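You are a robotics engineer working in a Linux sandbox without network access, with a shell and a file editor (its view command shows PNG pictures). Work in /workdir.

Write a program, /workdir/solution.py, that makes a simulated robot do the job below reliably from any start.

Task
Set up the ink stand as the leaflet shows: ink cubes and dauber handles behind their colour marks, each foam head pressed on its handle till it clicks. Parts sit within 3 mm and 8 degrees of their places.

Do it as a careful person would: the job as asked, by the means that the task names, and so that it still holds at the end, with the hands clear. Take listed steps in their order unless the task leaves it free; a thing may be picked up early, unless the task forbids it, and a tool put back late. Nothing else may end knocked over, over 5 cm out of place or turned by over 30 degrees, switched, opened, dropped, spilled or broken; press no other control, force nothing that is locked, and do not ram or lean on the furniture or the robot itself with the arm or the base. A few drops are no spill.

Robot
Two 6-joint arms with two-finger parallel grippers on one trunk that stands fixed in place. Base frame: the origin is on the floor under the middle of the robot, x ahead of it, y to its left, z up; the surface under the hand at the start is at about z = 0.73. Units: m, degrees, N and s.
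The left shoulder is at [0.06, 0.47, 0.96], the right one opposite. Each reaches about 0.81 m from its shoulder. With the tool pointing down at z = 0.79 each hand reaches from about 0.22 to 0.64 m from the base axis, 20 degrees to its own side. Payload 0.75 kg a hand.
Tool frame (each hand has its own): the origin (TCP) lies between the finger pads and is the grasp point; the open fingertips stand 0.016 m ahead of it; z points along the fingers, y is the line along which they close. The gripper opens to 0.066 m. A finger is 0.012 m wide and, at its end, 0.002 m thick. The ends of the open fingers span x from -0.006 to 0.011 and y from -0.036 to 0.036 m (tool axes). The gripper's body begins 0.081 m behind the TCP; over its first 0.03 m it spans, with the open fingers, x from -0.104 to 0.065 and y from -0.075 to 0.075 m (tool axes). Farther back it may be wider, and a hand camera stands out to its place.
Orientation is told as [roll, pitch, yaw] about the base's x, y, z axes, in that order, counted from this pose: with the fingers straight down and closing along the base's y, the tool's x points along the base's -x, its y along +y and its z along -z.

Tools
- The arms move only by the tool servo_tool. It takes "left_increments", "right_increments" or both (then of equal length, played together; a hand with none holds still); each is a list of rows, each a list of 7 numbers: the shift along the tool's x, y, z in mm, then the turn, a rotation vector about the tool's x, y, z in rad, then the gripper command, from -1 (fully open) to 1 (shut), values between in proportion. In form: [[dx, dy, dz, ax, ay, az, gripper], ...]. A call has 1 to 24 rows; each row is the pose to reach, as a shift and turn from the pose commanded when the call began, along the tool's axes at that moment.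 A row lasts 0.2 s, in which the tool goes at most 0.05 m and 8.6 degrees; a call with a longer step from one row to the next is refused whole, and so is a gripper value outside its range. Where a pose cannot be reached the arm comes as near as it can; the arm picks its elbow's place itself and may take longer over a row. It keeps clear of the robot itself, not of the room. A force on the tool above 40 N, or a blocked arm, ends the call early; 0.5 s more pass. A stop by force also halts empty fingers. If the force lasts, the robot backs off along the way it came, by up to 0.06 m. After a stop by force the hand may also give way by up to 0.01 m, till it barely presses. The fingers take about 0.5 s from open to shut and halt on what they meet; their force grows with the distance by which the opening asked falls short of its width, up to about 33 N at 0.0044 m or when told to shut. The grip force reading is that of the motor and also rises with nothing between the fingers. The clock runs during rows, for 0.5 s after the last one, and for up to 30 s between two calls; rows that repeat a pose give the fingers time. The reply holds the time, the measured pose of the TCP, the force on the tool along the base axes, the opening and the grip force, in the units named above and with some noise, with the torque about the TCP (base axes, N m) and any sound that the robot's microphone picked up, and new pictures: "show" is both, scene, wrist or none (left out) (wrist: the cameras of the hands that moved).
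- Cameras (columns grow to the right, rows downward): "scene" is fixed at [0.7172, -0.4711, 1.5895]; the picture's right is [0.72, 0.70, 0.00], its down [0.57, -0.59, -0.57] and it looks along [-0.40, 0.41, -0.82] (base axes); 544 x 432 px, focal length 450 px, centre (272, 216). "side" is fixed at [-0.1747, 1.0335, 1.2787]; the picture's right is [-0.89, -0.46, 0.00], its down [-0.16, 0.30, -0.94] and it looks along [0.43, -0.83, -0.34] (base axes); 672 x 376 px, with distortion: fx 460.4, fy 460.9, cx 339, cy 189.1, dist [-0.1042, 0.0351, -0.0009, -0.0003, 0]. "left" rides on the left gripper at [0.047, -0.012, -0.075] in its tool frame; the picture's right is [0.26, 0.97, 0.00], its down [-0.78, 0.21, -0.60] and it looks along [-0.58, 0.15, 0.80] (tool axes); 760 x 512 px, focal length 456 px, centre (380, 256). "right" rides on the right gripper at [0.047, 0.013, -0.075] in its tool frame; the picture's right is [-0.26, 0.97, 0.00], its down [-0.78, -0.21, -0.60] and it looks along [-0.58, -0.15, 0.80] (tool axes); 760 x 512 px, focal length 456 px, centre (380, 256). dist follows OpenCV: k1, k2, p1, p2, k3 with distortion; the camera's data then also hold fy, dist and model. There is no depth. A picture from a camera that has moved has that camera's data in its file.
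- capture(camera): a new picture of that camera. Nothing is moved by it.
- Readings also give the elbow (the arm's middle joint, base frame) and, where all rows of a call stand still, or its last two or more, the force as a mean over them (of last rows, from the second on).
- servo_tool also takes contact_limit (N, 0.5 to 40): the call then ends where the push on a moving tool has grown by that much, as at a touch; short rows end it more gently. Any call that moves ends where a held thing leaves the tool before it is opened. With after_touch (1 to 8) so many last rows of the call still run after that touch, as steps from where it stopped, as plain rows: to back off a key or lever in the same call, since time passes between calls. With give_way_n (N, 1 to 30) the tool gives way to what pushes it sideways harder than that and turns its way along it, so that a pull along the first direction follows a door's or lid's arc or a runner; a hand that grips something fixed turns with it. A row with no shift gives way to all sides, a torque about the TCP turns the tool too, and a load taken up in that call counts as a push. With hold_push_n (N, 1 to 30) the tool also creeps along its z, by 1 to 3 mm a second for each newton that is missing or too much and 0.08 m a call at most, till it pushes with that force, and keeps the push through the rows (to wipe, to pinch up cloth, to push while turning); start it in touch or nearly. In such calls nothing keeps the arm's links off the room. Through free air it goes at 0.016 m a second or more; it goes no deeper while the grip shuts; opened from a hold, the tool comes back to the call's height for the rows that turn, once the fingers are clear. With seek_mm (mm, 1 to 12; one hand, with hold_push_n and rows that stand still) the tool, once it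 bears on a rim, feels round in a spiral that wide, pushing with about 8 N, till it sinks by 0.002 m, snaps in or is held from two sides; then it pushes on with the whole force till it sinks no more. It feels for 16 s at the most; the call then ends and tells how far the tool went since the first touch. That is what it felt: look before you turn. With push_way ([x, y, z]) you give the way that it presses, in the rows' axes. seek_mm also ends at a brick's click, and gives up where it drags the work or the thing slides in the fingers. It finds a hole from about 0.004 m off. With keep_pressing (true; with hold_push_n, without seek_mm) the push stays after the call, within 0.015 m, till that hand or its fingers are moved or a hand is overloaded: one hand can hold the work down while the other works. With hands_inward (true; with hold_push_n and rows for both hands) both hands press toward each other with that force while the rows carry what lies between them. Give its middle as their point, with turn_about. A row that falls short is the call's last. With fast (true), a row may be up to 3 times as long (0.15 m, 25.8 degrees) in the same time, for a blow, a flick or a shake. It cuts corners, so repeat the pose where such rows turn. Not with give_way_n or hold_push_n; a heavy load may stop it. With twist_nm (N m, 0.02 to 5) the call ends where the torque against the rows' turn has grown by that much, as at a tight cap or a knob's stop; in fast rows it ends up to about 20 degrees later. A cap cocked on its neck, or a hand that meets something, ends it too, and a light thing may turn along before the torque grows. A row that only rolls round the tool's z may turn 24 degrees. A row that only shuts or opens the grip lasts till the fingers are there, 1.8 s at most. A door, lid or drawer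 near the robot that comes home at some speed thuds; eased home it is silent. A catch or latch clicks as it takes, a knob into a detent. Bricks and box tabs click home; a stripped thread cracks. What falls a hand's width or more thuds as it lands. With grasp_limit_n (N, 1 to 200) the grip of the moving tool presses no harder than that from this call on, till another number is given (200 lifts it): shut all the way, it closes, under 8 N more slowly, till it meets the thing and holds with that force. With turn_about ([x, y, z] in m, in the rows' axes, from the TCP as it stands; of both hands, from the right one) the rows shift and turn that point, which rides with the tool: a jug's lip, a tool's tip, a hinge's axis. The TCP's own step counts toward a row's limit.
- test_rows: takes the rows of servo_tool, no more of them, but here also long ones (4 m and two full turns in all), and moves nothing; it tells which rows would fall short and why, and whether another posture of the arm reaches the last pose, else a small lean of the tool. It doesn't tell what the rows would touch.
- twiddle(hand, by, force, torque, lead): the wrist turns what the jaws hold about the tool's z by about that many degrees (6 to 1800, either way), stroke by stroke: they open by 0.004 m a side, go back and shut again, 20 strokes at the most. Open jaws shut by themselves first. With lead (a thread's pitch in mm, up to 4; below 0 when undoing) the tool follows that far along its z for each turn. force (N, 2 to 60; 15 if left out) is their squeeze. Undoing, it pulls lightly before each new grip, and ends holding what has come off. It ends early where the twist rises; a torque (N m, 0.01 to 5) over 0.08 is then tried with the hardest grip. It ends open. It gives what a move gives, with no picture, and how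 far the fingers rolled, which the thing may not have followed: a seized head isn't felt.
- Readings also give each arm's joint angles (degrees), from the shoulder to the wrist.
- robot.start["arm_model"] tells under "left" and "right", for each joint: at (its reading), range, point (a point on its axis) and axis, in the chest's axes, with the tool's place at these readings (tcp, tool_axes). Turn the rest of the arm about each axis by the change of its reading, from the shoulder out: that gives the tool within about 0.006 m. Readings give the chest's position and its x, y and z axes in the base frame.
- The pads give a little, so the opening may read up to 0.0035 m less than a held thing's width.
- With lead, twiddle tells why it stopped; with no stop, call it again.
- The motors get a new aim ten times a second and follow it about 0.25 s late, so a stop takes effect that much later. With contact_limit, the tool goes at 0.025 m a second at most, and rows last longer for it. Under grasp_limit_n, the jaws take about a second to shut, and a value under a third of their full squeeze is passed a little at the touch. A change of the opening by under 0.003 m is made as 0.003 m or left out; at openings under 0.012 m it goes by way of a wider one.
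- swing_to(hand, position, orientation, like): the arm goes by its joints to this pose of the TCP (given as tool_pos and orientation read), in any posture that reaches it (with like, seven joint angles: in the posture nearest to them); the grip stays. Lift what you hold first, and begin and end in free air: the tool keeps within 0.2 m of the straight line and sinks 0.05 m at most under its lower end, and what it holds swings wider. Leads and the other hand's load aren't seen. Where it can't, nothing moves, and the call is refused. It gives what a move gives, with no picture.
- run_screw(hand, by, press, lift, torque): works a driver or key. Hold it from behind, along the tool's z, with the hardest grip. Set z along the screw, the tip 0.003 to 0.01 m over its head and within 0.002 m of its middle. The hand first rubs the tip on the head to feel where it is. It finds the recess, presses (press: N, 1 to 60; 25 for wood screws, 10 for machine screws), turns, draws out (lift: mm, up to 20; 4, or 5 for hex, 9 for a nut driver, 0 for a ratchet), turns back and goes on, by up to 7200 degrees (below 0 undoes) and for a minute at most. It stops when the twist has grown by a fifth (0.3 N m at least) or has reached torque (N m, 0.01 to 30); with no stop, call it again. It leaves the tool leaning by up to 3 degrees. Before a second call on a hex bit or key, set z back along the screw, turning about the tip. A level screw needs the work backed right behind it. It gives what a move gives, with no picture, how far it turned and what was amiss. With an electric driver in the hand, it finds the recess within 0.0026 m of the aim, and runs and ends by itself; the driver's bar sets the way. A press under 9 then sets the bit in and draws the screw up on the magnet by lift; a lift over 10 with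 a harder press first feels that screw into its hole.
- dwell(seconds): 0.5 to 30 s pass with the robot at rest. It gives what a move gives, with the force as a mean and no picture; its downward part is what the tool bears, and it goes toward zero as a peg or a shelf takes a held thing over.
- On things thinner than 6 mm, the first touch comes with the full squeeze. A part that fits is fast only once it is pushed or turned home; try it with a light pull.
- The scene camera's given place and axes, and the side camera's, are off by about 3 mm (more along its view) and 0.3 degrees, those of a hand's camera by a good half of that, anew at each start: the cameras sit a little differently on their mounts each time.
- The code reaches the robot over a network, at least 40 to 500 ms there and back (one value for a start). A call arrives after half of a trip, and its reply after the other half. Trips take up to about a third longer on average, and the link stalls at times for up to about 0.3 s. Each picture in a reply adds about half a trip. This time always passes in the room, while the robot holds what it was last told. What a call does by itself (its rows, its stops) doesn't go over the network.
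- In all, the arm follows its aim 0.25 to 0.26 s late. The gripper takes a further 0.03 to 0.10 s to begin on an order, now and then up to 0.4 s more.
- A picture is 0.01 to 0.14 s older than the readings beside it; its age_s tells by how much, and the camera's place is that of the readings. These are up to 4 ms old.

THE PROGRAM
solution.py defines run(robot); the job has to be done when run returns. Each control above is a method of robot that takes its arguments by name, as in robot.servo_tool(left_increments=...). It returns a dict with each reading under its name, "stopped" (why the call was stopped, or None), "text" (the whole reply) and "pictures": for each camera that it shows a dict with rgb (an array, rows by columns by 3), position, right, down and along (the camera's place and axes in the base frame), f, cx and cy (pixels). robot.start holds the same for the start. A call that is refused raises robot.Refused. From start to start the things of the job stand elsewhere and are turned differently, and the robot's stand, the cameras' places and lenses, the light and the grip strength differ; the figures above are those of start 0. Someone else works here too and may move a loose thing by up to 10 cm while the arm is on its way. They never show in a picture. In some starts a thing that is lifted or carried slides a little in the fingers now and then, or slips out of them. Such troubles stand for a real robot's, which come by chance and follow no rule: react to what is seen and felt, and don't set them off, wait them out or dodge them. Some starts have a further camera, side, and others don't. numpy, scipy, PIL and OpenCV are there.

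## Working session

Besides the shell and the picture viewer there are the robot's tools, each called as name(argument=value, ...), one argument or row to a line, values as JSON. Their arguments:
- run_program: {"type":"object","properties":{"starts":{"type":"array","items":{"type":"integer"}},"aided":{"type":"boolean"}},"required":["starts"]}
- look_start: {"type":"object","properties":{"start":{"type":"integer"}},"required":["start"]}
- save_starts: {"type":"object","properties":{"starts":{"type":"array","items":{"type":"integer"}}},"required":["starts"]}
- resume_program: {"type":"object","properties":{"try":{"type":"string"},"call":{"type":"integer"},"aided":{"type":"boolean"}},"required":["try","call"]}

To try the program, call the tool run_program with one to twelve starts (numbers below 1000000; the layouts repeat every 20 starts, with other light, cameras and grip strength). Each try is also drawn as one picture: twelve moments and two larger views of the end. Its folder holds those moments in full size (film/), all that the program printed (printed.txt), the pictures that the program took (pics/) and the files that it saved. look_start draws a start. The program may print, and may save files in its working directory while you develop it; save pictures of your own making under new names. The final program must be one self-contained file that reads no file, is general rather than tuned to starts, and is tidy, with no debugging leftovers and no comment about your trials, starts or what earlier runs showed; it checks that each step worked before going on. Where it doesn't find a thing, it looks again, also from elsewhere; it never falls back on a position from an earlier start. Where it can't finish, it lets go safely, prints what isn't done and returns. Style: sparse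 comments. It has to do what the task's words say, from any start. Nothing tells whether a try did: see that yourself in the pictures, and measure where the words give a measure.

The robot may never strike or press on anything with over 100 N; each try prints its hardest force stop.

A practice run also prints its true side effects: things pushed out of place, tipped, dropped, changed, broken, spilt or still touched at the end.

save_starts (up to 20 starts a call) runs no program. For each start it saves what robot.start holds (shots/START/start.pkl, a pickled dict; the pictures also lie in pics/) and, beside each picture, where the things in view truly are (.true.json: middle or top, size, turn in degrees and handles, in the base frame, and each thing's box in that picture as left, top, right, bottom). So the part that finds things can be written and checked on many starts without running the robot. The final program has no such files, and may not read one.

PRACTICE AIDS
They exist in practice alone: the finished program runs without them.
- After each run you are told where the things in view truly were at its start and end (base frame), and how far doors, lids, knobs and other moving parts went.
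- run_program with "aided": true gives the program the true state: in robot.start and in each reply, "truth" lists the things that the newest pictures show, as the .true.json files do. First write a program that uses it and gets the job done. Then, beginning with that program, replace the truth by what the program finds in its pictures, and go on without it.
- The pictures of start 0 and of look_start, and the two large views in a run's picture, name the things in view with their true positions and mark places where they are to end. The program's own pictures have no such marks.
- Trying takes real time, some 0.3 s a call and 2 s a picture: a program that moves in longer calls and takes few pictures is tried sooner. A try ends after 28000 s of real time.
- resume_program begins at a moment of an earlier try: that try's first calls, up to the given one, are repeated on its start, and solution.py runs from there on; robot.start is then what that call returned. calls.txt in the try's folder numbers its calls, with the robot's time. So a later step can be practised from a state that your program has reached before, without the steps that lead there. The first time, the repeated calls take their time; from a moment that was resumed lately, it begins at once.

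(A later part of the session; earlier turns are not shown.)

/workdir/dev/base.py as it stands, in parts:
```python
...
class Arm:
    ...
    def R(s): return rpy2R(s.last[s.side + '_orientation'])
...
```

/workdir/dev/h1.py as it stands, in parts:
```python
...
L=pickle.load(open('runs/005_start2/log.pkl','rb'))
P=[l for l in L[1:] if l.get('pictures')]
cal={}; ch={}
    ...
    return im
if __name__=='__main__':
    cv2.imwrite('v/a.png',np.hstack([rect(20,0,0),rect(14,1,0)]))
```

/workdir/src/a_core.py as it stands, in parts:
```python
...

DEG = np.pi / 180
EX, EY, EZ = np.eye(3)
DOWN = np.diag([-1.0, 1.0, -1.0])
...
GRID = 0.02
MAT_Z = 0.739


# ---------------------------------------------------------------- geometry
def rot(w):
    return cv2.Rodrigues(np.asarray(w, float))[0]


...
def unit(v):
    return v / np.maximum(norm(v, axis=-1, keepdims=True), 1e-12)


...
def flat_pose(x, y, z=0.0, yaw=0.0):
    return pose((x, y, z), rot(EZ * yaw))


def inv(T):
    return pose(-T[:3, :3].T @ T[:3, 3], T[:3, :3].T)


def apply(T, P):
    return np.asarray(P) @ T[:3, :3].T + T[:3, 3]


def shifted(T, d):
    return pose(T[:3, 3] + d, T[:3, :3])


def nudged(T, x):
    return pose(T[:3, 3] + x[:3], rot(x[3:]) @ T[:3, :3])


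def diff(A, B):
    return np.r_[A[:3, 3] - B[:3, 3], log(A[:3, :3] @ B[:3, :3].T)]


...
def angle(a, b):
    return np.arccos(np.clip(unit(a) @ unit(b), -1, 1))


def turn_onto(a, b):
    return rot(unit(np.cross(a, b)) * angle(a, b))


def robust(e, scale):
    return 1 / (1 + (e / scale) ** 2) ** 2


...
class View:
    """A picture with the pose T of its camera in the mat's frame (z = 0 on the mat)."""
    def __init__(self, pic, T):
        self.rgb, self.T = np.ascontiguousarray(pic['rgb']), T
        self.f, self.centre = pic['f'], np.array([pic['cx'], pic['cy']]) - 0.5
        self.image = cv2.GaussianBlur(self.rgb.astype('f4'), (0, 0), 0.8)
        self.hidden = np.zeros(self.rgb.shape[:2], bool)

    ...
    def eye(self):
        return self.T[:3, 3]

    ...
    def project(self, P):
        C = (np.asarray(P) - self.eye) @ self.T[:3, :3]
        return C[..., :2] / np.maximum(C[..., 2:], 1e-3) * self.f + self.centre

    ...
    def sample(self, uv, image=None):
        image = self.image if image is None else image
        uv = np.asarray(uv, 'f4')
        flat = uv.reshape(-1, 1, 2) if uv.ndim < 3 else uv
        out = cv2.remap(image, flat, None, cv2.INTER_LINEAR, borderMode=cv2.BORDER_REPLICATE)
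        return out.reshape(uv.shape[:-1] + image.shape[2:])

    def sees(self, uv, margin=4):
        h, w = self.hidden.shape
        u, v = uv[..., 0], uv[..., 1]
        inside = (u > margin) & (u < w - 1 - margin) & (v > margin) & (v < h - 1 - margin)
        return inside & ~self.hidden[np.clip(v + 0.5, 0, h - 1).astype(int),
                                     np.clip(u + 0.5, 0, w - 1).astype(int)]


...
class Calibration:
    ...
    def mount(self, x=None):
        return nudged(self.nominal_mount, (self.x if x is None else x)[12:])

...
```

View /workdir/v/a.png

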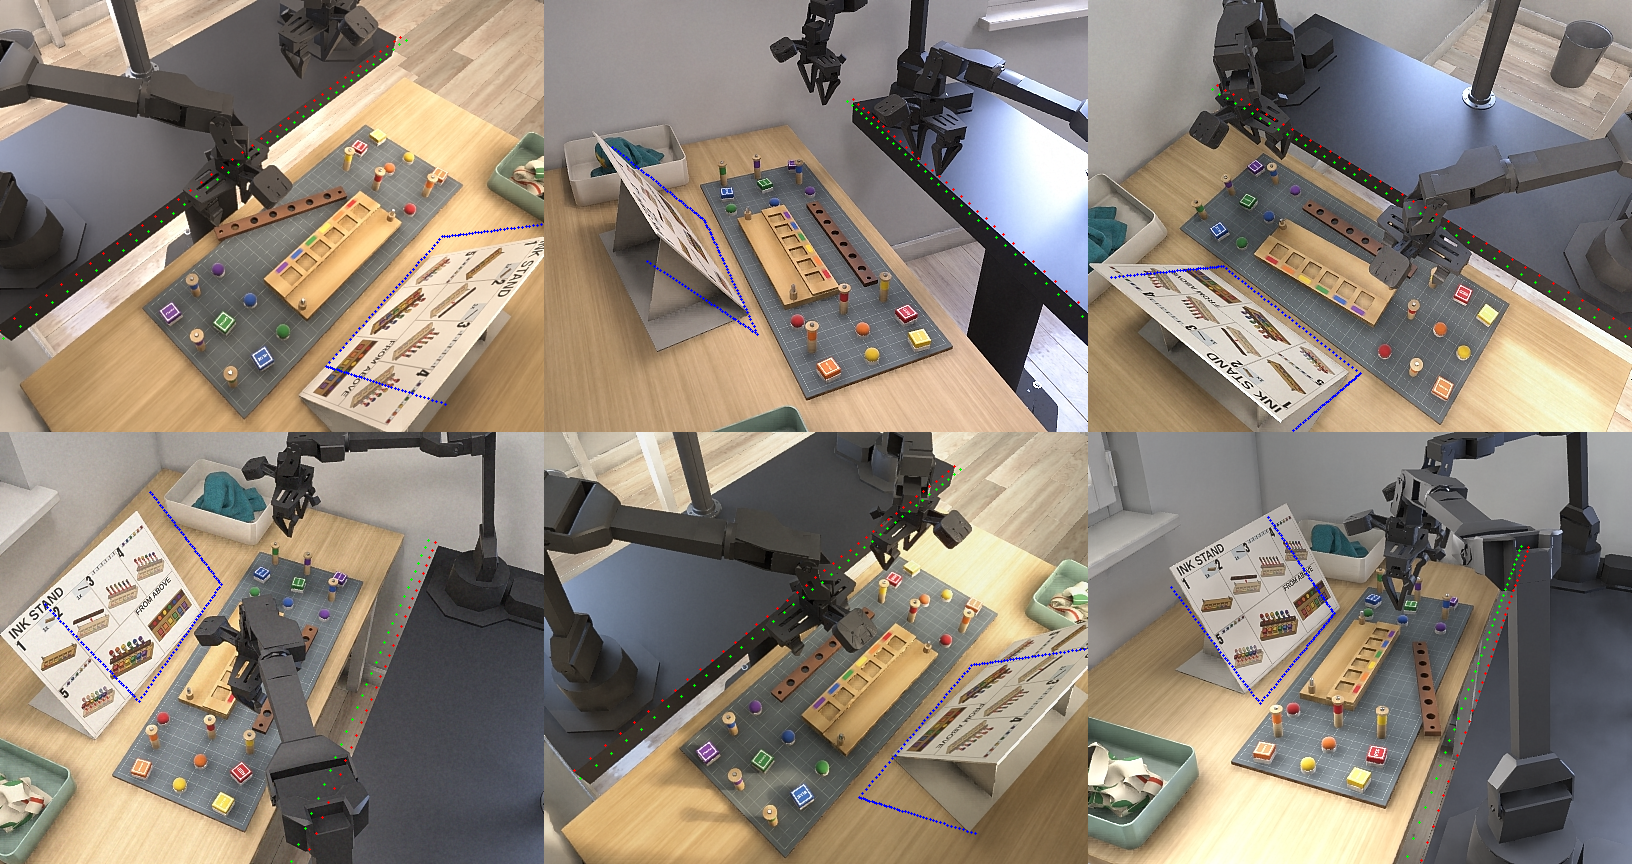

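```bash
cd /workdir && cat > src/b_things.py <<'EOF'


# ---------------------------------------------------------------- shapes (in mm)

def box(x, y, z0, z1, length, width):
    return x, y, (z0 + z1) / 2, length / 2, width / 2, (z1 - z0) / 2, 0


def rod(x, y, z0, z1, radius):
    return x, y, (z0 + z1) / 2, radius, radius, (z1 - z0) / 2, 1


def line(a, b, step=3.0, inset=1.5):
    """Edge samples as rows of point and tangent."""
    a, d = np.array(a, float), np.subtract(b, a, dtype=float)
    t = np.linspace(inset, norm(d) - inset, max(2, int(norm(d) / step)))
    return np.c_[a + t[:, None] * unit(d), np.tile(unit(d), (len(t), 1))]


def frame(x, y, z, length, width, step=3.0, inset=1.5):
    corners = [(x + i * length / 2, y + j * width / 2, z) for i, j in ((1, 1), (-1, 1), (-1, -1), (1, -1))]
    return np.vstack([line(corners[k - 1], corners[k], step, inset) for k in range(4)])


def ring(x, y, z, radius, step=2.0):
    a = np.linspace(0, 2 * np.pi, int(2 * np.pi * radius / step), endpoint=False)
    return np.c_[x + radius * np.cos(a), y + radius * np.sin(a), z + 0 * a, -np.sin(a), np.cos(a), 0 * a]


def flanks(eye, x, y, z0, z1, radius):
    d = eye[:2] - (x, y)
    if norm(d) < 1.2 * radius:
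        return np.zeros((0, 6))
    sides = np.arctan2(d[1], d[0]) + np.array([-1, 1]) * np.arccos(radius / norm(d))
    feet = np.c_[x + radius * np.cos(sides), y + radius * np.sin(sides)]
    return np.vstack([line((*p, z0), (*p, z1), 2.0, 1.0) for p in feet])


def dome(eye, z, radius, height):
    scale = np.array([radius, radius, height])
    d = (eye - EZ * z) / scale
    edge = ring(0, 0, 1 / norm(d), np.sqrt(1 - 1 / (d @ d)), 0.12).reshape(-1, 3) @ turn_onto(EZ, d).T
    edge = (edge * scale).reshape(-1, 6) + (0, 0, z, 0, 0, 0)
    return edge[edge[:, 2] > z]


class Shape:
    def __init__(self, name, solids, edges, period=0.0, rods=(), domes=(), paint=()):
        self.name, self.period, self.rods, self.domes = name, period, rods, domes
        self.edges, self.paint = np.vstack(edges), np.array(paint) * MM
        solids = np.array(solids, float)
        self.centres, self.halves, self.round = solids[:, :3] * MM, solids[:, 3:6] * MM, solids[:, 6] > 0
        self.low, self.high = (self.centres - self.halves).min(0), (self.centres + self.halves).max(0)

    def outline(self, eye):
        rows = np.vstack([self.edges] + [flanks(eye / MM, *r) for r in self.rods]
                         + [dome(eye / MM, *d) for d in self.domes])
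        return rows[:, :3] * MM, rows[:, 3:]

    def distance(self, P):
        d = np.abs(P[..., None, :] - self.centres)
        d[..., self.round, :2] = norm(d[..., self.round, :2], axis=-1, keepdims=True) * (1, 0)
        d -= self.halves
        return (norm(np.maximum(d, 0), axis=-1) + np.minimum(d.max(-1), 0)).min(-1)


COLOURS = ('red', 'orange', 'yellow', 'green', 'blue', 'purple')
SLOTS = 46.0 * (np.arange(6) - 2.5)
PINS = (-148.0, 148.0)
RAIL_Y, POCKET_Y, MARK_Y = 40.0, -24.0, -51.0
FLOOR, DECK, POST, PIN_TOP = 18.0, 24.0, 36.0, 53.0
RAIL_HEIGHT, COLLAR, PEG_TOP = 12.0, 65.0, 71.5

BASE = Shape(
    'base',
    [box(0, 0, 0, FLOOR, 320, 120), box(0, -30.5, FLOOR, DECK, 320, 59)]
    + [rod(x, RAIL_Y, FLOOR, POST, 8) for x in PINS] + [rod(x, RAIL_Y, POST, PIN_TOP, 4) for x in PINS],
    [frame(0, 0, 0, 320, 120, 6), frame(0, -30.5, DECK, 320, 59, 6), line((-160, 60, FLOOR), (160, 60, FLOOR), 6)]
    + [line((x, 0, FLOOR), (x, 60, FLOOR)) for x in (-160, 160)]
    + [frame(x, POCKET_Y, DECK, 34, 34) for x in SLOTS] + [frame(x, MARK_Y, DECK, 33, 11, 3, 4) for x in SLOTS]
    + [ring(x, RAIL_Y, POST, 8) for x in PINS],
    2 * np.pi, rods=[(x, RAIL_Y, POST, PIN_TOP - 2, 4) for x in PINS])
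RAIL = Shape(
    'rail', [box(0, 0, 0, RAIL_HEIGHT, 320, 32)],
    [frame(0, 0, z, 320, 32, 4) for z in (0, RAIL_HEIGHT)]
    + [ring(x, 0, RAIL_HEIGHT, 9.25) for x in SLOTS] + [ring(x, 0, RAIL_HEIGHT, 4.65) for x in PINS], np.pi)
HANDLE = Shape(
    'handle', [rod(0, 0, 0, 58, 8.25), rod(0, 0, 58, 62, 10), rod(0, 0, 62, COLLAR, 12), rod(0, 0, COLLAR, PEG_TOP, 4)],
    [ring(0, 0, 0, 8.25), ring(0, 0, 37, 8.25), ring(0, 0, COLLAR, 12, 1.5), ring(0, 0, COLLAR, 4, 1.5)],
    rods=[(0, 0, 0, 58, 8.25), (0, 0, COLLAR, PEG_TOP - 1, 4)],
    paint=np.vstack([ring(0, 0, z, 8.25)[:, :3] for z in (41, 45, 49, 53)]))
HEAD = Shape(
    'head', [rod(0, 0, 0, 10, 13.5), rod(0, 0, 10, 16, 11.5), rod(0, 0, 16, 20, 9), rod(0, 0, 20, 23, 5)],
    [ring(0, 0, 0, 13.5), ring(0, 0, 10, 13, 1.5)], rods=[(0, 0, 0, 10, 13.5)], domes=[(10, 13, 13.5)],
    paint=np.vstack([ring(0, 0, z, r)[:, :3] for z, r in ((15, 12), (19, 10), (22, 6))]))
CUBE = Shape(
    'cube', [box(0, 0, 0, 23, 32, 32)],
    [frame(0, 0, z, s, s, 2.5, 3) for z, s in ((0, 32), (11, 32), (23, 32), (23, 28), (23, 23))]
    + [line((x, y, 0), (x, y, 23)) for x in (-16, 16) for y in (-16, 16)], np.pi / 2,
    paint=np.vstack([frame(0, 0, z, s, s, 3, 3)[:, :3] for z, s in ((17, 32), (23, 19))]))


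class Thing:
    def __init__(self, shape, T, colour=None):
        self.shape, self.T, self.colour = shape, T, colour

    def __str__(self):
        return self.shape.name if self.colour is None else f'{COLOURS[self.colour]} {self.shape.name}'

    @property
    def middle(self):
        return apply(self.T, (self.shape.low + self.shape.high) / 2)

    def distance(self, P, within=0.0):
        """Signed distance of points; those farther off than `within` only get that much."""
        L = apply(inv(self.T), P)
        near = ((L > self.shape.low - within) & (L < self.shape.high + within)).all(-1)
        d = np.full(L.shape[:-1], within)
        d[near] = np.minimum(self.shape.distance(L[near]), within)
        return d


# Convex pieces of a finger in the tool frame, as (x, inner y, outer y, z), y counted from the opening.
FINGER = MM * np.array([
    [(-3.5, 0, 1.5, 16.5), (8, 0, 1.5, 16.5), (19, 4, 22, -46), (-31, 4, 23, -50), (-25, 4.5, 24, -62)],
    [(15, 3.5, 20, -35), (24, 4, 23, -43), (26, 4.5, 24, -52), (23, 4.5, 24, -61), (-25, 4.5, 24, -62)],
    [(20, 4.5, 24, -61), (20, 4.5, 24, -72), (0, 4.5, 24, -75), (-20, 4.5, 24, -75), (-20, 4.5, 24, -61)]])


def finger_mask(view, mount, width):
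    lens, view.T = view.T, mount
    mask = np.zeros(view.hidden.shape, 'u1')
    for piece in FINGER:
        for side in (-1, 1):
            P = np.vstack([np.c_[piece[:, 0], side * (width / 2 + piece[:, k]), piece[:, 3]] for k in (1, 2)])
            cv2.fillConvexPoly(mask, cv2.convexHull(view.project(P).astype('i4')), 1)
    view.T = lens
    return mask > 0


# ---------------------------------------------------------------- fitting shapes to pictures

STEPS = MM * np.r_[1.5, 3, np.arange(5, 30, 3), np.arange(32, 170, 5)]


def in_sight(view, W, things):
    ok = view.sees(view.project(W))
    along = W[ok, None] + STEPS[:, None] * unit(view.eye - W[ok])[:, None]
    free = np.ones(len(along), bool)
    for thing in things:
        free &= thing.distance(along).min(-1) > -0.3 * MM
    ok[ok] = free
    return ok


def visible_edges(thing, view, things):
    P, D = thing.shape.outline(apply(inv(thing.T), view.eye))
    ok = in_sight(view, apply(thing.T, P), {thing, *things})
    return P[ok], D[ok]


def edge_geometry(view, T, P, D):
    """World points, their pixels, the edges' normals in the picture and pixels per metre across them."""
    W = apply(T, P)
    N = np.cross(W - view.eye, D @ T[:3, :3].T)
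    n = N @ view.T[:3, :2]
    gain = N / (norm(n, axis=1) * ((W - view.eye) @ view.T[:3, 2]) / view.f + 1e-15)[:, None]
    return W, view.project(W), unit(n), gain


def contrast(a, b):
    s = norm(a - b, axis=-1)
    return s * s / (s * s + 14 ** 2)


def search(thing, views, things, span, step, yaws=(0.0,), width=1.2):
    """Shift and turn the thing on the level to where its edges meet the most contrast."""
    k = np.arange(-span, span + step / 2, step)
    shifts = np.array([(x, y, 0) for x in k for y in k])
    edges = [(view, *visible_edges(thing, view, things)) for view in views]
    best = -1, thing.T
    for yaw in yaws:
        T, score = nudged(thing.T, np.r_[0, 0, 0, 0, 0, yaw]), np.zeros(len(shifts))
        for view, P, D in edges:
            if len(P):
                every = slice(None, None, len(P) // 150 + 1)
                W, _, n, _ = edge_geometry(view, T, P[every], D[every])
                uv = view.project(W + shifts[:, None])
                score += every.step * contrast(view.sample(uv + width * n), view.sample(uv - width * n)).sum(1)
        best = max(best, (score.max(), shifted(T, shifts[score.argmax()])), key=lambda b: b[0])
    thing.T = best[1]


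def edge_offsets(view, uv, n, reach):
    """Offset of the likeliest edge along each normal, and its contrast."""
    s = np.arange(-reach - 1.5, reach + 1.6, 0.5)
    profile = view.sample(uv[:, None] + s[:, None] * n[:, None])
    slope, s = norm(profile[:, 4:] - profile[:, :-4], axis=-1), s[2:-2]
    peak = (slope[:, 1:-1] >= slope[:, :-2]) & (slope[:, 1:-1] > slope[:, 2:])
    strength = peak * contrast(slope[:, 1:-1, None], 0)
    k = (strength * np.sqrt(slope[:, 1:-1]) * np.exp(-2 * (s[1:-1] / reach) ** 2)).argmax(1)
    a, b, c = (slope[np.arange(len(k)), k + i] for i in range(3))
    return s[k + 1] + 0.25 * np.clip((a - c) / np.minimum(a - 2 * b + c, -1e-6), -1, 1), strength[np.arange(len(k)), k]


def stiffness(shift, rise, lean, turn, R=np.eye(3)):
    """Information matrix of a pose that is known within these spreads, along the axes R."""
    B = np.kron(np.eye(2), R)
    return B @ np.diag(1 / np.r_[np.broadcast_to(shift, 2), rise, np.broadcast_to(lean, 2), turn] ** 2) @ B.T


LEVEL = stiffness(0.02, 1e-6, 1e-5, 0.3)


def fit(thing, views, things, info=LEVEL, reaches=(5, 4, 3, 2, 2), prior=None):
    """Refine the thing's pose on the edges in the views; gives the share of edges found, and their number."""
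    prior = thing.T if prior is None else prior
    for k, reach in enumerate(reaches):
        if k % 3 == 0:
            edges = [(view, *visible_edges(thing, view, things)) for view in views]
        rows = [np.zeros((0, 8))]
        for view, P, D in edges:
            if len(P):
                W, uv, n, gain = edge_geometry(view, thing.T, P, D)
                rows.append(np.c_[gain, np.cross(W - thing.T[:3, 3], gain), np.transpose(edge_offsets(view, uv, n, reach))])
        rows = np.vstack(rows)
        J, e, strength = rows[:, :6], rows[:, 6], rows[:, 7]
        x = np.zeros(6)
        for _ in range(3):
            Jw = J * (strength * robust(e - J @ x, 0.7 * reach))[:, None]
            x = np.linalg.solve(Jw.T @ J + info, Jw.T @ e + info @ diff(prior, thing.T))
        thing.T = nudged(thing.T, x)
    return np.sum(strength * robust(e - J @ x, 2.0)) / max(len(e), 1), len(e)
EOF
python - <<'EOF'
import re
s=open('/workdir/src/a_core.py').read()
s=s.replace("DEG = np.pi / 180\n","DEG, MM = np.pi / 180, 0.001\n")
s=s.replace("self.image = cv2.GaussianBlur(self.rgb.astype('f4'), (0, 0), 0.8)","self.image = cv2.GaussianBlur(self.rgb.astype('f4') @ OPPONENT.T, (0, 0), 0.8)")
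s=s.replace("MAT_Z = 0.739\n","MAT_Z = 0.739\nOPPONENT = np.array([[0.33, 0.34, 0.33], [1.2, -1.2, 0], [0.6, 0.6, -1.2]], 'f4')\n")
s=s.replace("    return rot(unit(np.cross(a, b)) * angle(a, b))","    return rot(unit(np.cross(a, b) + 1e-10 * EX) * angle(a, b))")
open('/workdir/src/a_core.py','w').write(s)
EOF
cat > dev/lib.py <<'EOF'
import pickle,sys,time,glob,json
for _f in sorted(glob.glob('/workdir/src/*.py')): exec(compile(open(_f).read(),_f,'exec'))
np.set_printoptions(precision=3, suppress=True, linewidth=200)
def draw(view,things,scale=1,im=None,crop=None):
    im=cv2.resize(view.rgb[:,:,::-1],None,fx=scale,fy=scale,interpolation=cv2.INTER_CUBIC)
    cs,_=cv2.findContours(cv2.resize(view.hidden.astype('u1'),None,fx=scale,fy=scale,interpolation=0),cv2.RETR_LIST,cv2.CHAIN_APPROX_NONE)
    cv2.drawContours(im,cs,-1,(255,0,255),1)
    for t in things:
        P,D=visible_edges(t,view,things)
        for u in view.project(apply(t.T,P)):
            cv2.circle(im,tuple(((u+0.5)*scale*16-8).astype(int)),int(16*max(0.7,scale/3)),(255,255,0) if t.shape is not BASE else (255,0,0),-1,cv2.LINE_AA,4)
    if crop is not None:
        c=((view.project(crop[0])+0.5)*scale).astype(int); r=int(crop[1]*scale)
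        im=cv2.copyMakeBorder(im,2*r,2*r,2*r,2*r,0); c=np.clip(c,-r,[760*scale+r,512*scale+r]).astype(int)
        im=im[c[1]+r:c[1]+3*r,c[0]+r:c[0]+3*r]
    return im
def sheet(ims,n,name='v/a.png'):
    ims=list(ims); h=max(i.shape[0] for i in ims); w=max(i.shape[1] for i in ims)
    ims=[cv2.copyMakeBorder(i,0,h-i.shape[0],0,w-i.shape[1],0) for i in ims]
    while len(ims)%n: ims.append(np.zeros_like(ims[0]))
    cv2.imwrite('/workdir/'+name,np.vstack([np.hstack(ims[k:k+n]) for k in range(0,len(ims),n)]))
EOF
cat > dev/m1.py <<'EOF'
exec(open('dev/h1.py').read().replace("__main__","x"))
exec(open('dev/lib.py').read())
ims=[]
for i in (13,15,17,7):
    l=P[i]; s=l['side']; v=View(l['pictures'][s],np.eye(4)); v.rgb=(255*(v.rgb/255.)**0.6).astype('u1'); v.hidden=finger_mask(v,cal[s].mount(),l[s+'_width']); ims.append(draw(v,[]))
sheet(ims,2)
EOF
python dev/m1.py
```

```text
[-0.    -0.254 -0.054  1.98  -1.144  1.158] [ 1.509 11.286 -0.858] [-0.142  0.106  0.421] [ 0.511 -0.338 -0.562]
[ 0.     0.191 -0.211 -0.579 -2.404  0.219] [ 14.903 -11.68   -1.271] [-0.096 -0.069  0.139] [ 1.39   1.86  -0.037]
```

View /workdir/v/a.png

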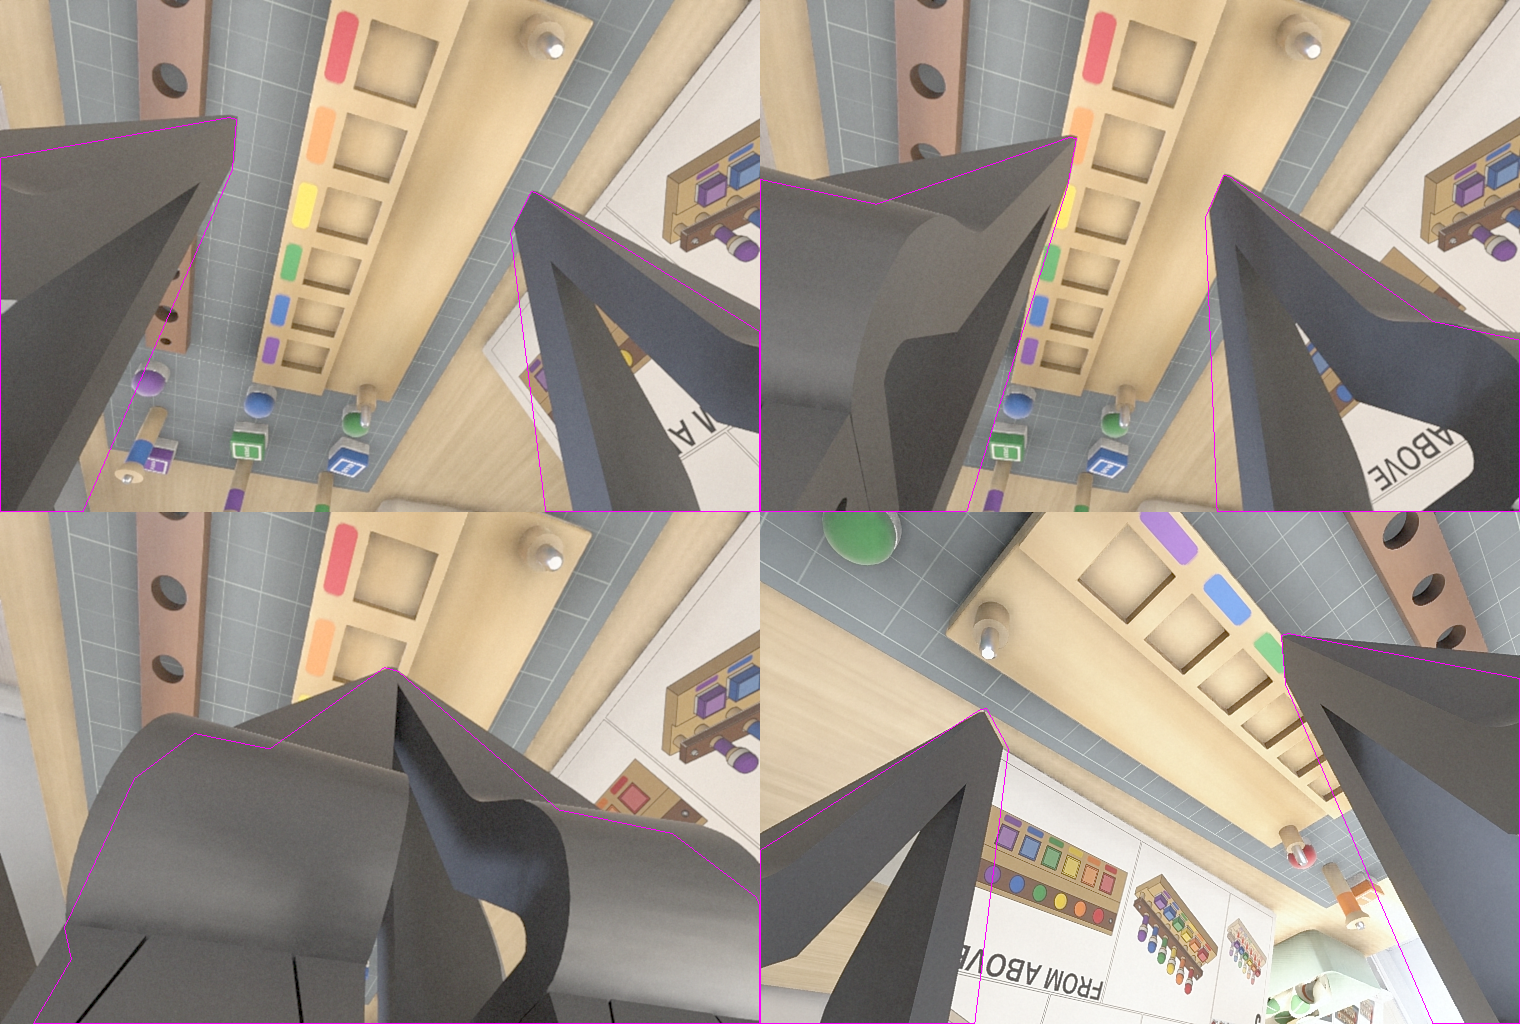

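```bash
cd /workdir && cat > dev/m2.py <<'EOF'
exec(open('dev/h1.py').read().replace("__main__","x"))
exec(open('dev/lib.py').read())
polys={0.066:[[(0,130),(236,116),(236,160),(52,511),(0,511)],[(759,321),(533,191),(516,226),(571,511),(759,511)]],
0.033:[[(0,168),(66,177),(316,135),(311,170),(186,511),(0,511)],[(759,333),(715,323),(467,174),(450,212),(486,511),(759,511)]],
0.0:[[(0,511),(50,445),(65,408),(77,348),(110,262),(150,208),(170,201),(228,214),(393,155),(603,298),(700,313),(735,327),(759,352),(759,511)]]}
v=View(P[13]['pictures']['left'],np.eye(4)); M=cal['left'].mount()
tg={}
for w,ps in polys.items():
    m=np.zeros((512,760),'u1'); cv2.fillPoly(m,[np.array(p) for p in ps],1); tg[w]=m>0
F0=FINGER.copy(); rng=np.random.default_rng(0)
def cost():
    return sum((m&~tg[w]).sum()+3*(~m&tg[w]).sum() for w in tg for m in [finger_mask(v,M,w)])+30*(((FINGER-F0)*1e3)**2).sum()
c=cost(); print(c)
for it in range(5000):
    old=FINGER.copy()
    for _ in range(rng.integers(1,3)): FINGER[rng.integers(3),rng.integers(5),rng.integers(4)]+=rng.choice([-1,-0.5,0.5,1])*MM
    n=cost()
    if n<c: c=n
    else: FINGER[:]=old
print(c); print((FINGER*1e3).round(1).tolist())
EOF
python dev/m2.py
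```

```text
[-0.    -0.254 -0.054  1.98  -1.144  1.158] [ 1.509 11.286 -0.858] [-0.142  0.106  0.421] [ 0.511 -0.338 -0.562]
[ 0.     0.191 -0.211 -0.579 -2.404  0.219] [ 14.903 -11.68   -1.271] [-0.096 -0.069  0.139] [ 1.39   1.86  -0.037]
112626.0
12553.500000000004
[[[-2.0, 0.0, 1.5, 16.0], [8.0, -0.5, 2.0, 16.5], [21.0, 4.0, 26.0, -43.0], [-30.0, 9.5, 23.0, -50.5], [-24.5, 5.5, 24.0, -61.5]], [[15.0, 3.5, 20.0, -35.0], [26.0, 4.5, 25.0, -44.0], [29.0, 4.5, 24.5, -52.5], [23.0, 4.5, 24.0, -62.5], [-25.0, 4.5, 24.0, -62.0]], [[20.5, 4.5, 25.0, -61.5], [19.5, 4.5, 26.0, -72.0], [0.0, 4.5, 24.0, -75.0], [-20.0, 4.5, 24.0, -75.0], [-20.0, 4.5, 24.0, -61.0]]]
```

```bash
cd /workdir && cat > dev/m3.py <<'EOF'
exec(open('dev/lib.py').read())
def load(st,side):
    V=[]
    for d in pickle.load(open(f'dev/views{st}.pkl','rb')):
        if d['side']==side and d['locked']:
            v=View(d['pic'],d['T']); v.hidden=cv2.dilate(finger_mask(v,d['mount'],0.066).astype('u1'),np.ones((25,25),'u1'))>0; V.append(v)
    return V
def truth(st):
    out=[]
    for t in json.load(open(f'shots/{st}/pics/000_scene.true.json'))['things']:
        sh={'base':BASE,'rail':RAIL,'cube':CUBE,'handle':HANDLE,'head':HEAD}[t['name'].split()[-1]]
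        out.append(Thing(sh,flat_pose(*t['centre'][:2],0,t['yaw']*DEG)))
    return out
def scene(st):
    V=load(st,'left'); TH=[t for t in truth(st) if t.T[1,3]>-0.15]
    b=TH[0]; T0=b.T
    search(b,V[:6],[],0.024,0.002,np.arange(-2,2.1,1)*DEG,2); print(fit(b,V,[]))
    C=b.T@inv(T0)
    for t in TH[1:]: t.T=C@t.T
    for t in TH[1:]:
        T0=t.T; t0=time.time(); r=fit(t,V,TH); print(t,r,diff(t.T,T0)[[0,1,5]]*(1e3,1e3,1/DEG),round(time.time()-t0,2))
    return V,TH
if __name__=='__main__':
    V,TH=scene(8)
    sheet([draw(V[i],TH,1.25) for i in (0,3,12,9)],2)
EOF
python dev/m3.py
```

```text
(np.float64(0.7131387984038962), 5533)
rail (np.float64(0.8650379195069444), 1850) [-0.549  0.185 -0.014] 0.14
cube (np.float64(0.7640982367371233), 1498) [-0.566 -0.228 -0.174] 0.14
handle (np.float64(0.7455720043266401), 1622) [  0.251   0.202 -21.081] 0.16
cube (np.float64(0.7294927803184614), 1878) [0.305 0.445 0.039] 0.14
handle (np.float64(0.745409760319234), 1630) [ 0.83   0.271 12.927] 0.15
cube (np.float64(0.6860003482132432), 1609) [-0.597  0.239 -0.736] 0.13
handle (np.float64(0.7564715259778646), 723) [ -0.753  -0.357 -51.123] 0.1
head (np.float64(0.6015330101520966), 940) [-0.5   -0.085 -4.616] 0.11
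head (np.float64(0.5416579829838362), 1445) [-0.451  0.478 -0.869] 0.15
```

View /workdir/v/a.png

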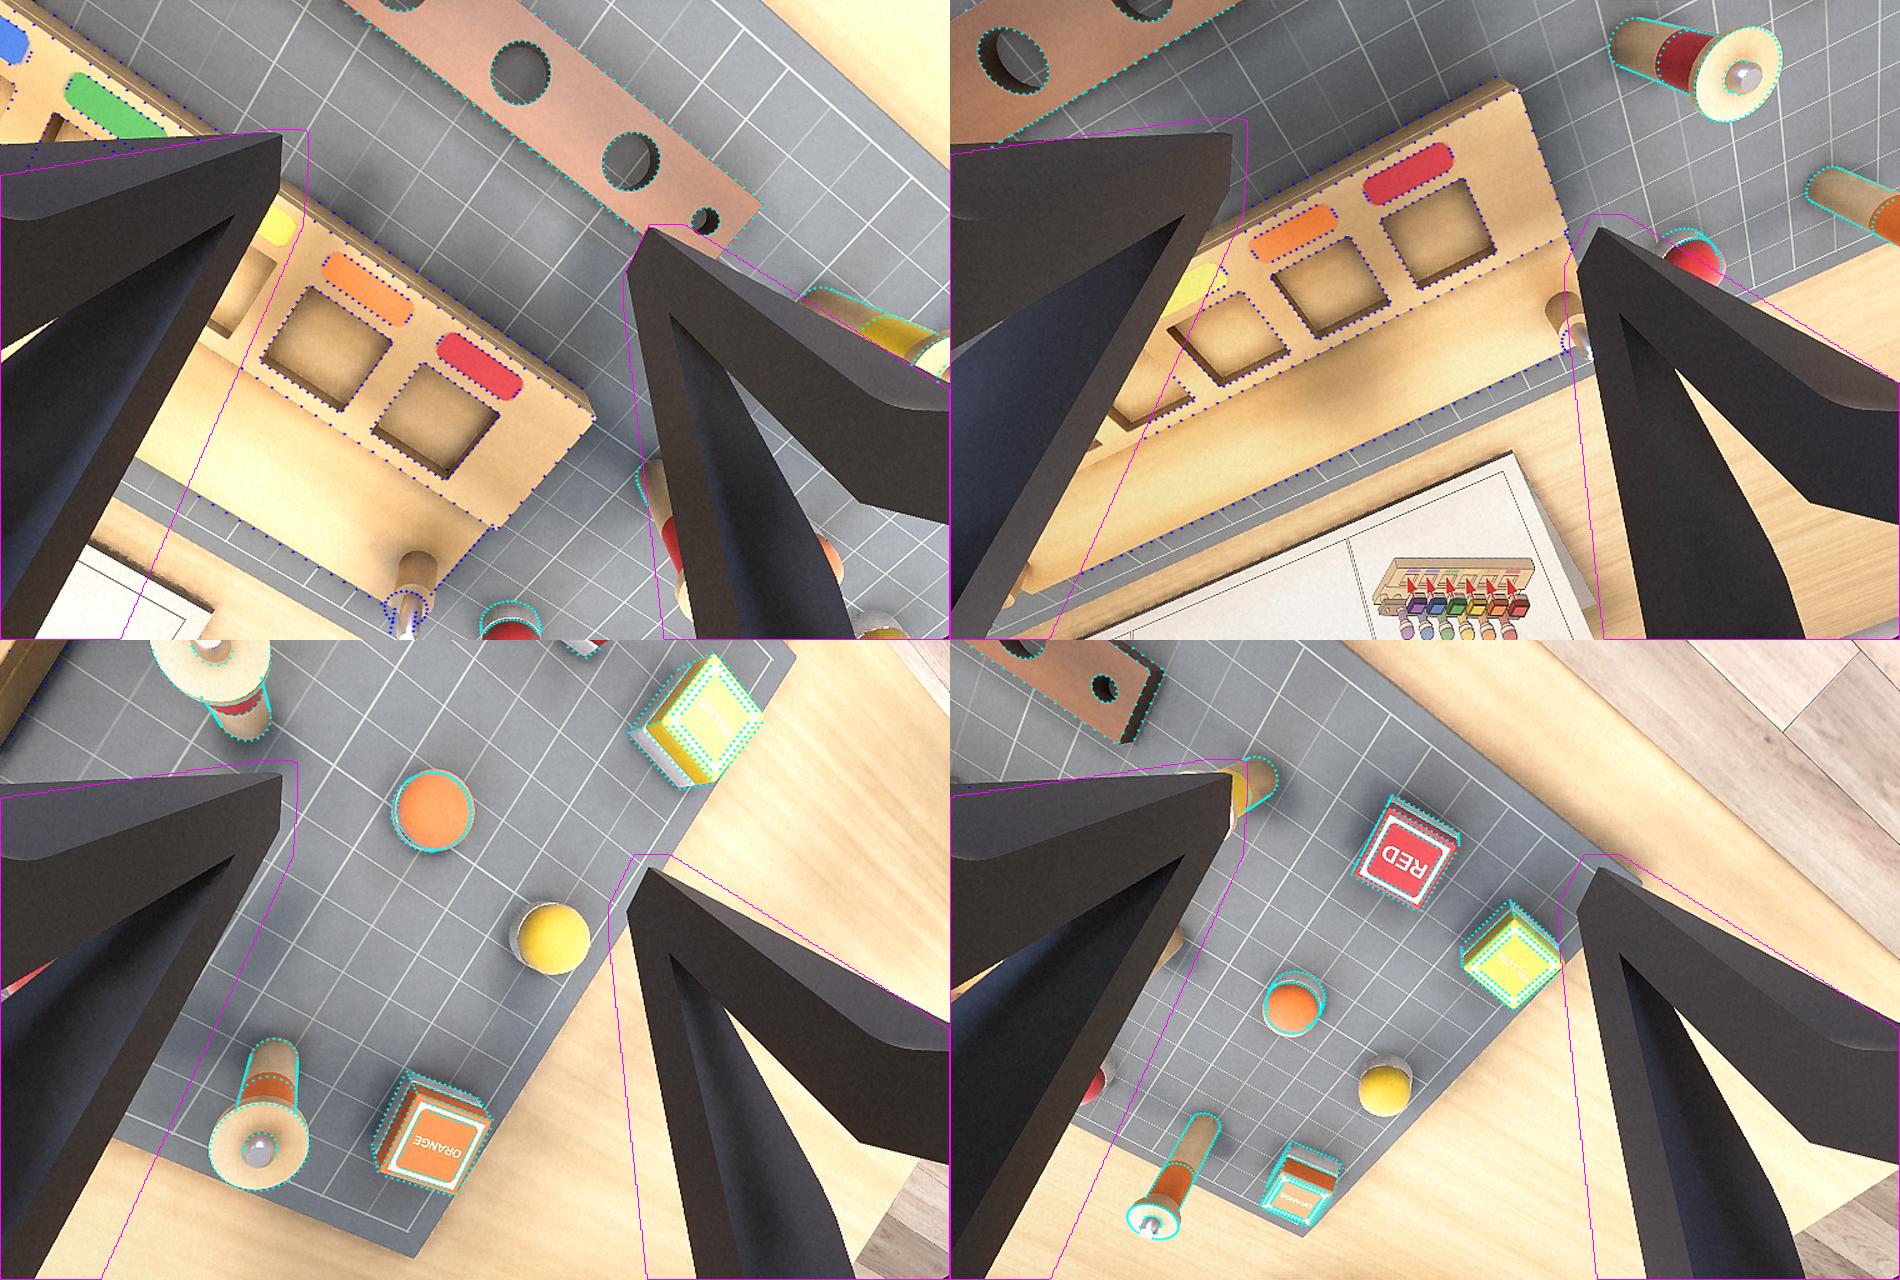

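```bash
cd /workdir && python - <<'EOF'
s=open('src/b_things.py').read()
a=s.index("FINGER = MM"); b=s.index("def finger_mask")
s=s[:a]+'''FINGER = MM * np.array([
    [(-2, 0, 1.5, 16), (8, 0, 2, 16.5), (21, 4, 26, -43), (-30, 9.5, 24, -50), (-24.5, 6, 24, -61.5)],
    [(15, 4, 20, -35), (26, 4.5, 25, -44), (29, 4.5, 25, -52.5), (23, 4.5, 24, -62.5), (-24, 6, 24, -62)],
    [(20.5, 4.5, 25, -61.5), (19.5, 4.5, 26, -72), (0, 4.5, 24, -75), (-20, 6, 24, -75), (-20, 6, 24, -61)]])


'''+s[b:]
open('src/b_things.py','w').write(s)
EOF
cat > dev/m4.py <<'EOF'
exec(open('dev/m3.py').read().replace('__main__','x'))
V,TH=scene(8)
def best(pt,n,key):
    c=[v for v in V if v.sees(v.project(pt),40)]
    return sorted(c,key=key)[:n]
ims=[]
b=TH[0]; pin=apply(b.T,np.array([-148,38,38])*MM)
def add(v,pt,r):
    r=r*v.f/norm(v.eye-pt); ims.append(cv2.resize(draw(v,[],6,crop=(pt,r)),(380,380)))
for v in best(pin,5,lambda v:norm(v.eye-pin)): add(v,pin,0.028)
for t,r in ((TH[3],0.03),(TH[-1],0.022),(TH[4],0.03)):
    pt=t.middle+(0,0,0.018*(t.shape is HANDLE))
    for v in best(pt,5,lambda v:norm(v.eye-pt)*(0.4+unit(v.eye-pt)[2])): add(v,pt,r)
sheet(ims,5)
EOF
python dev/m4.py >/dev/null
```

```text
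(no output)
```

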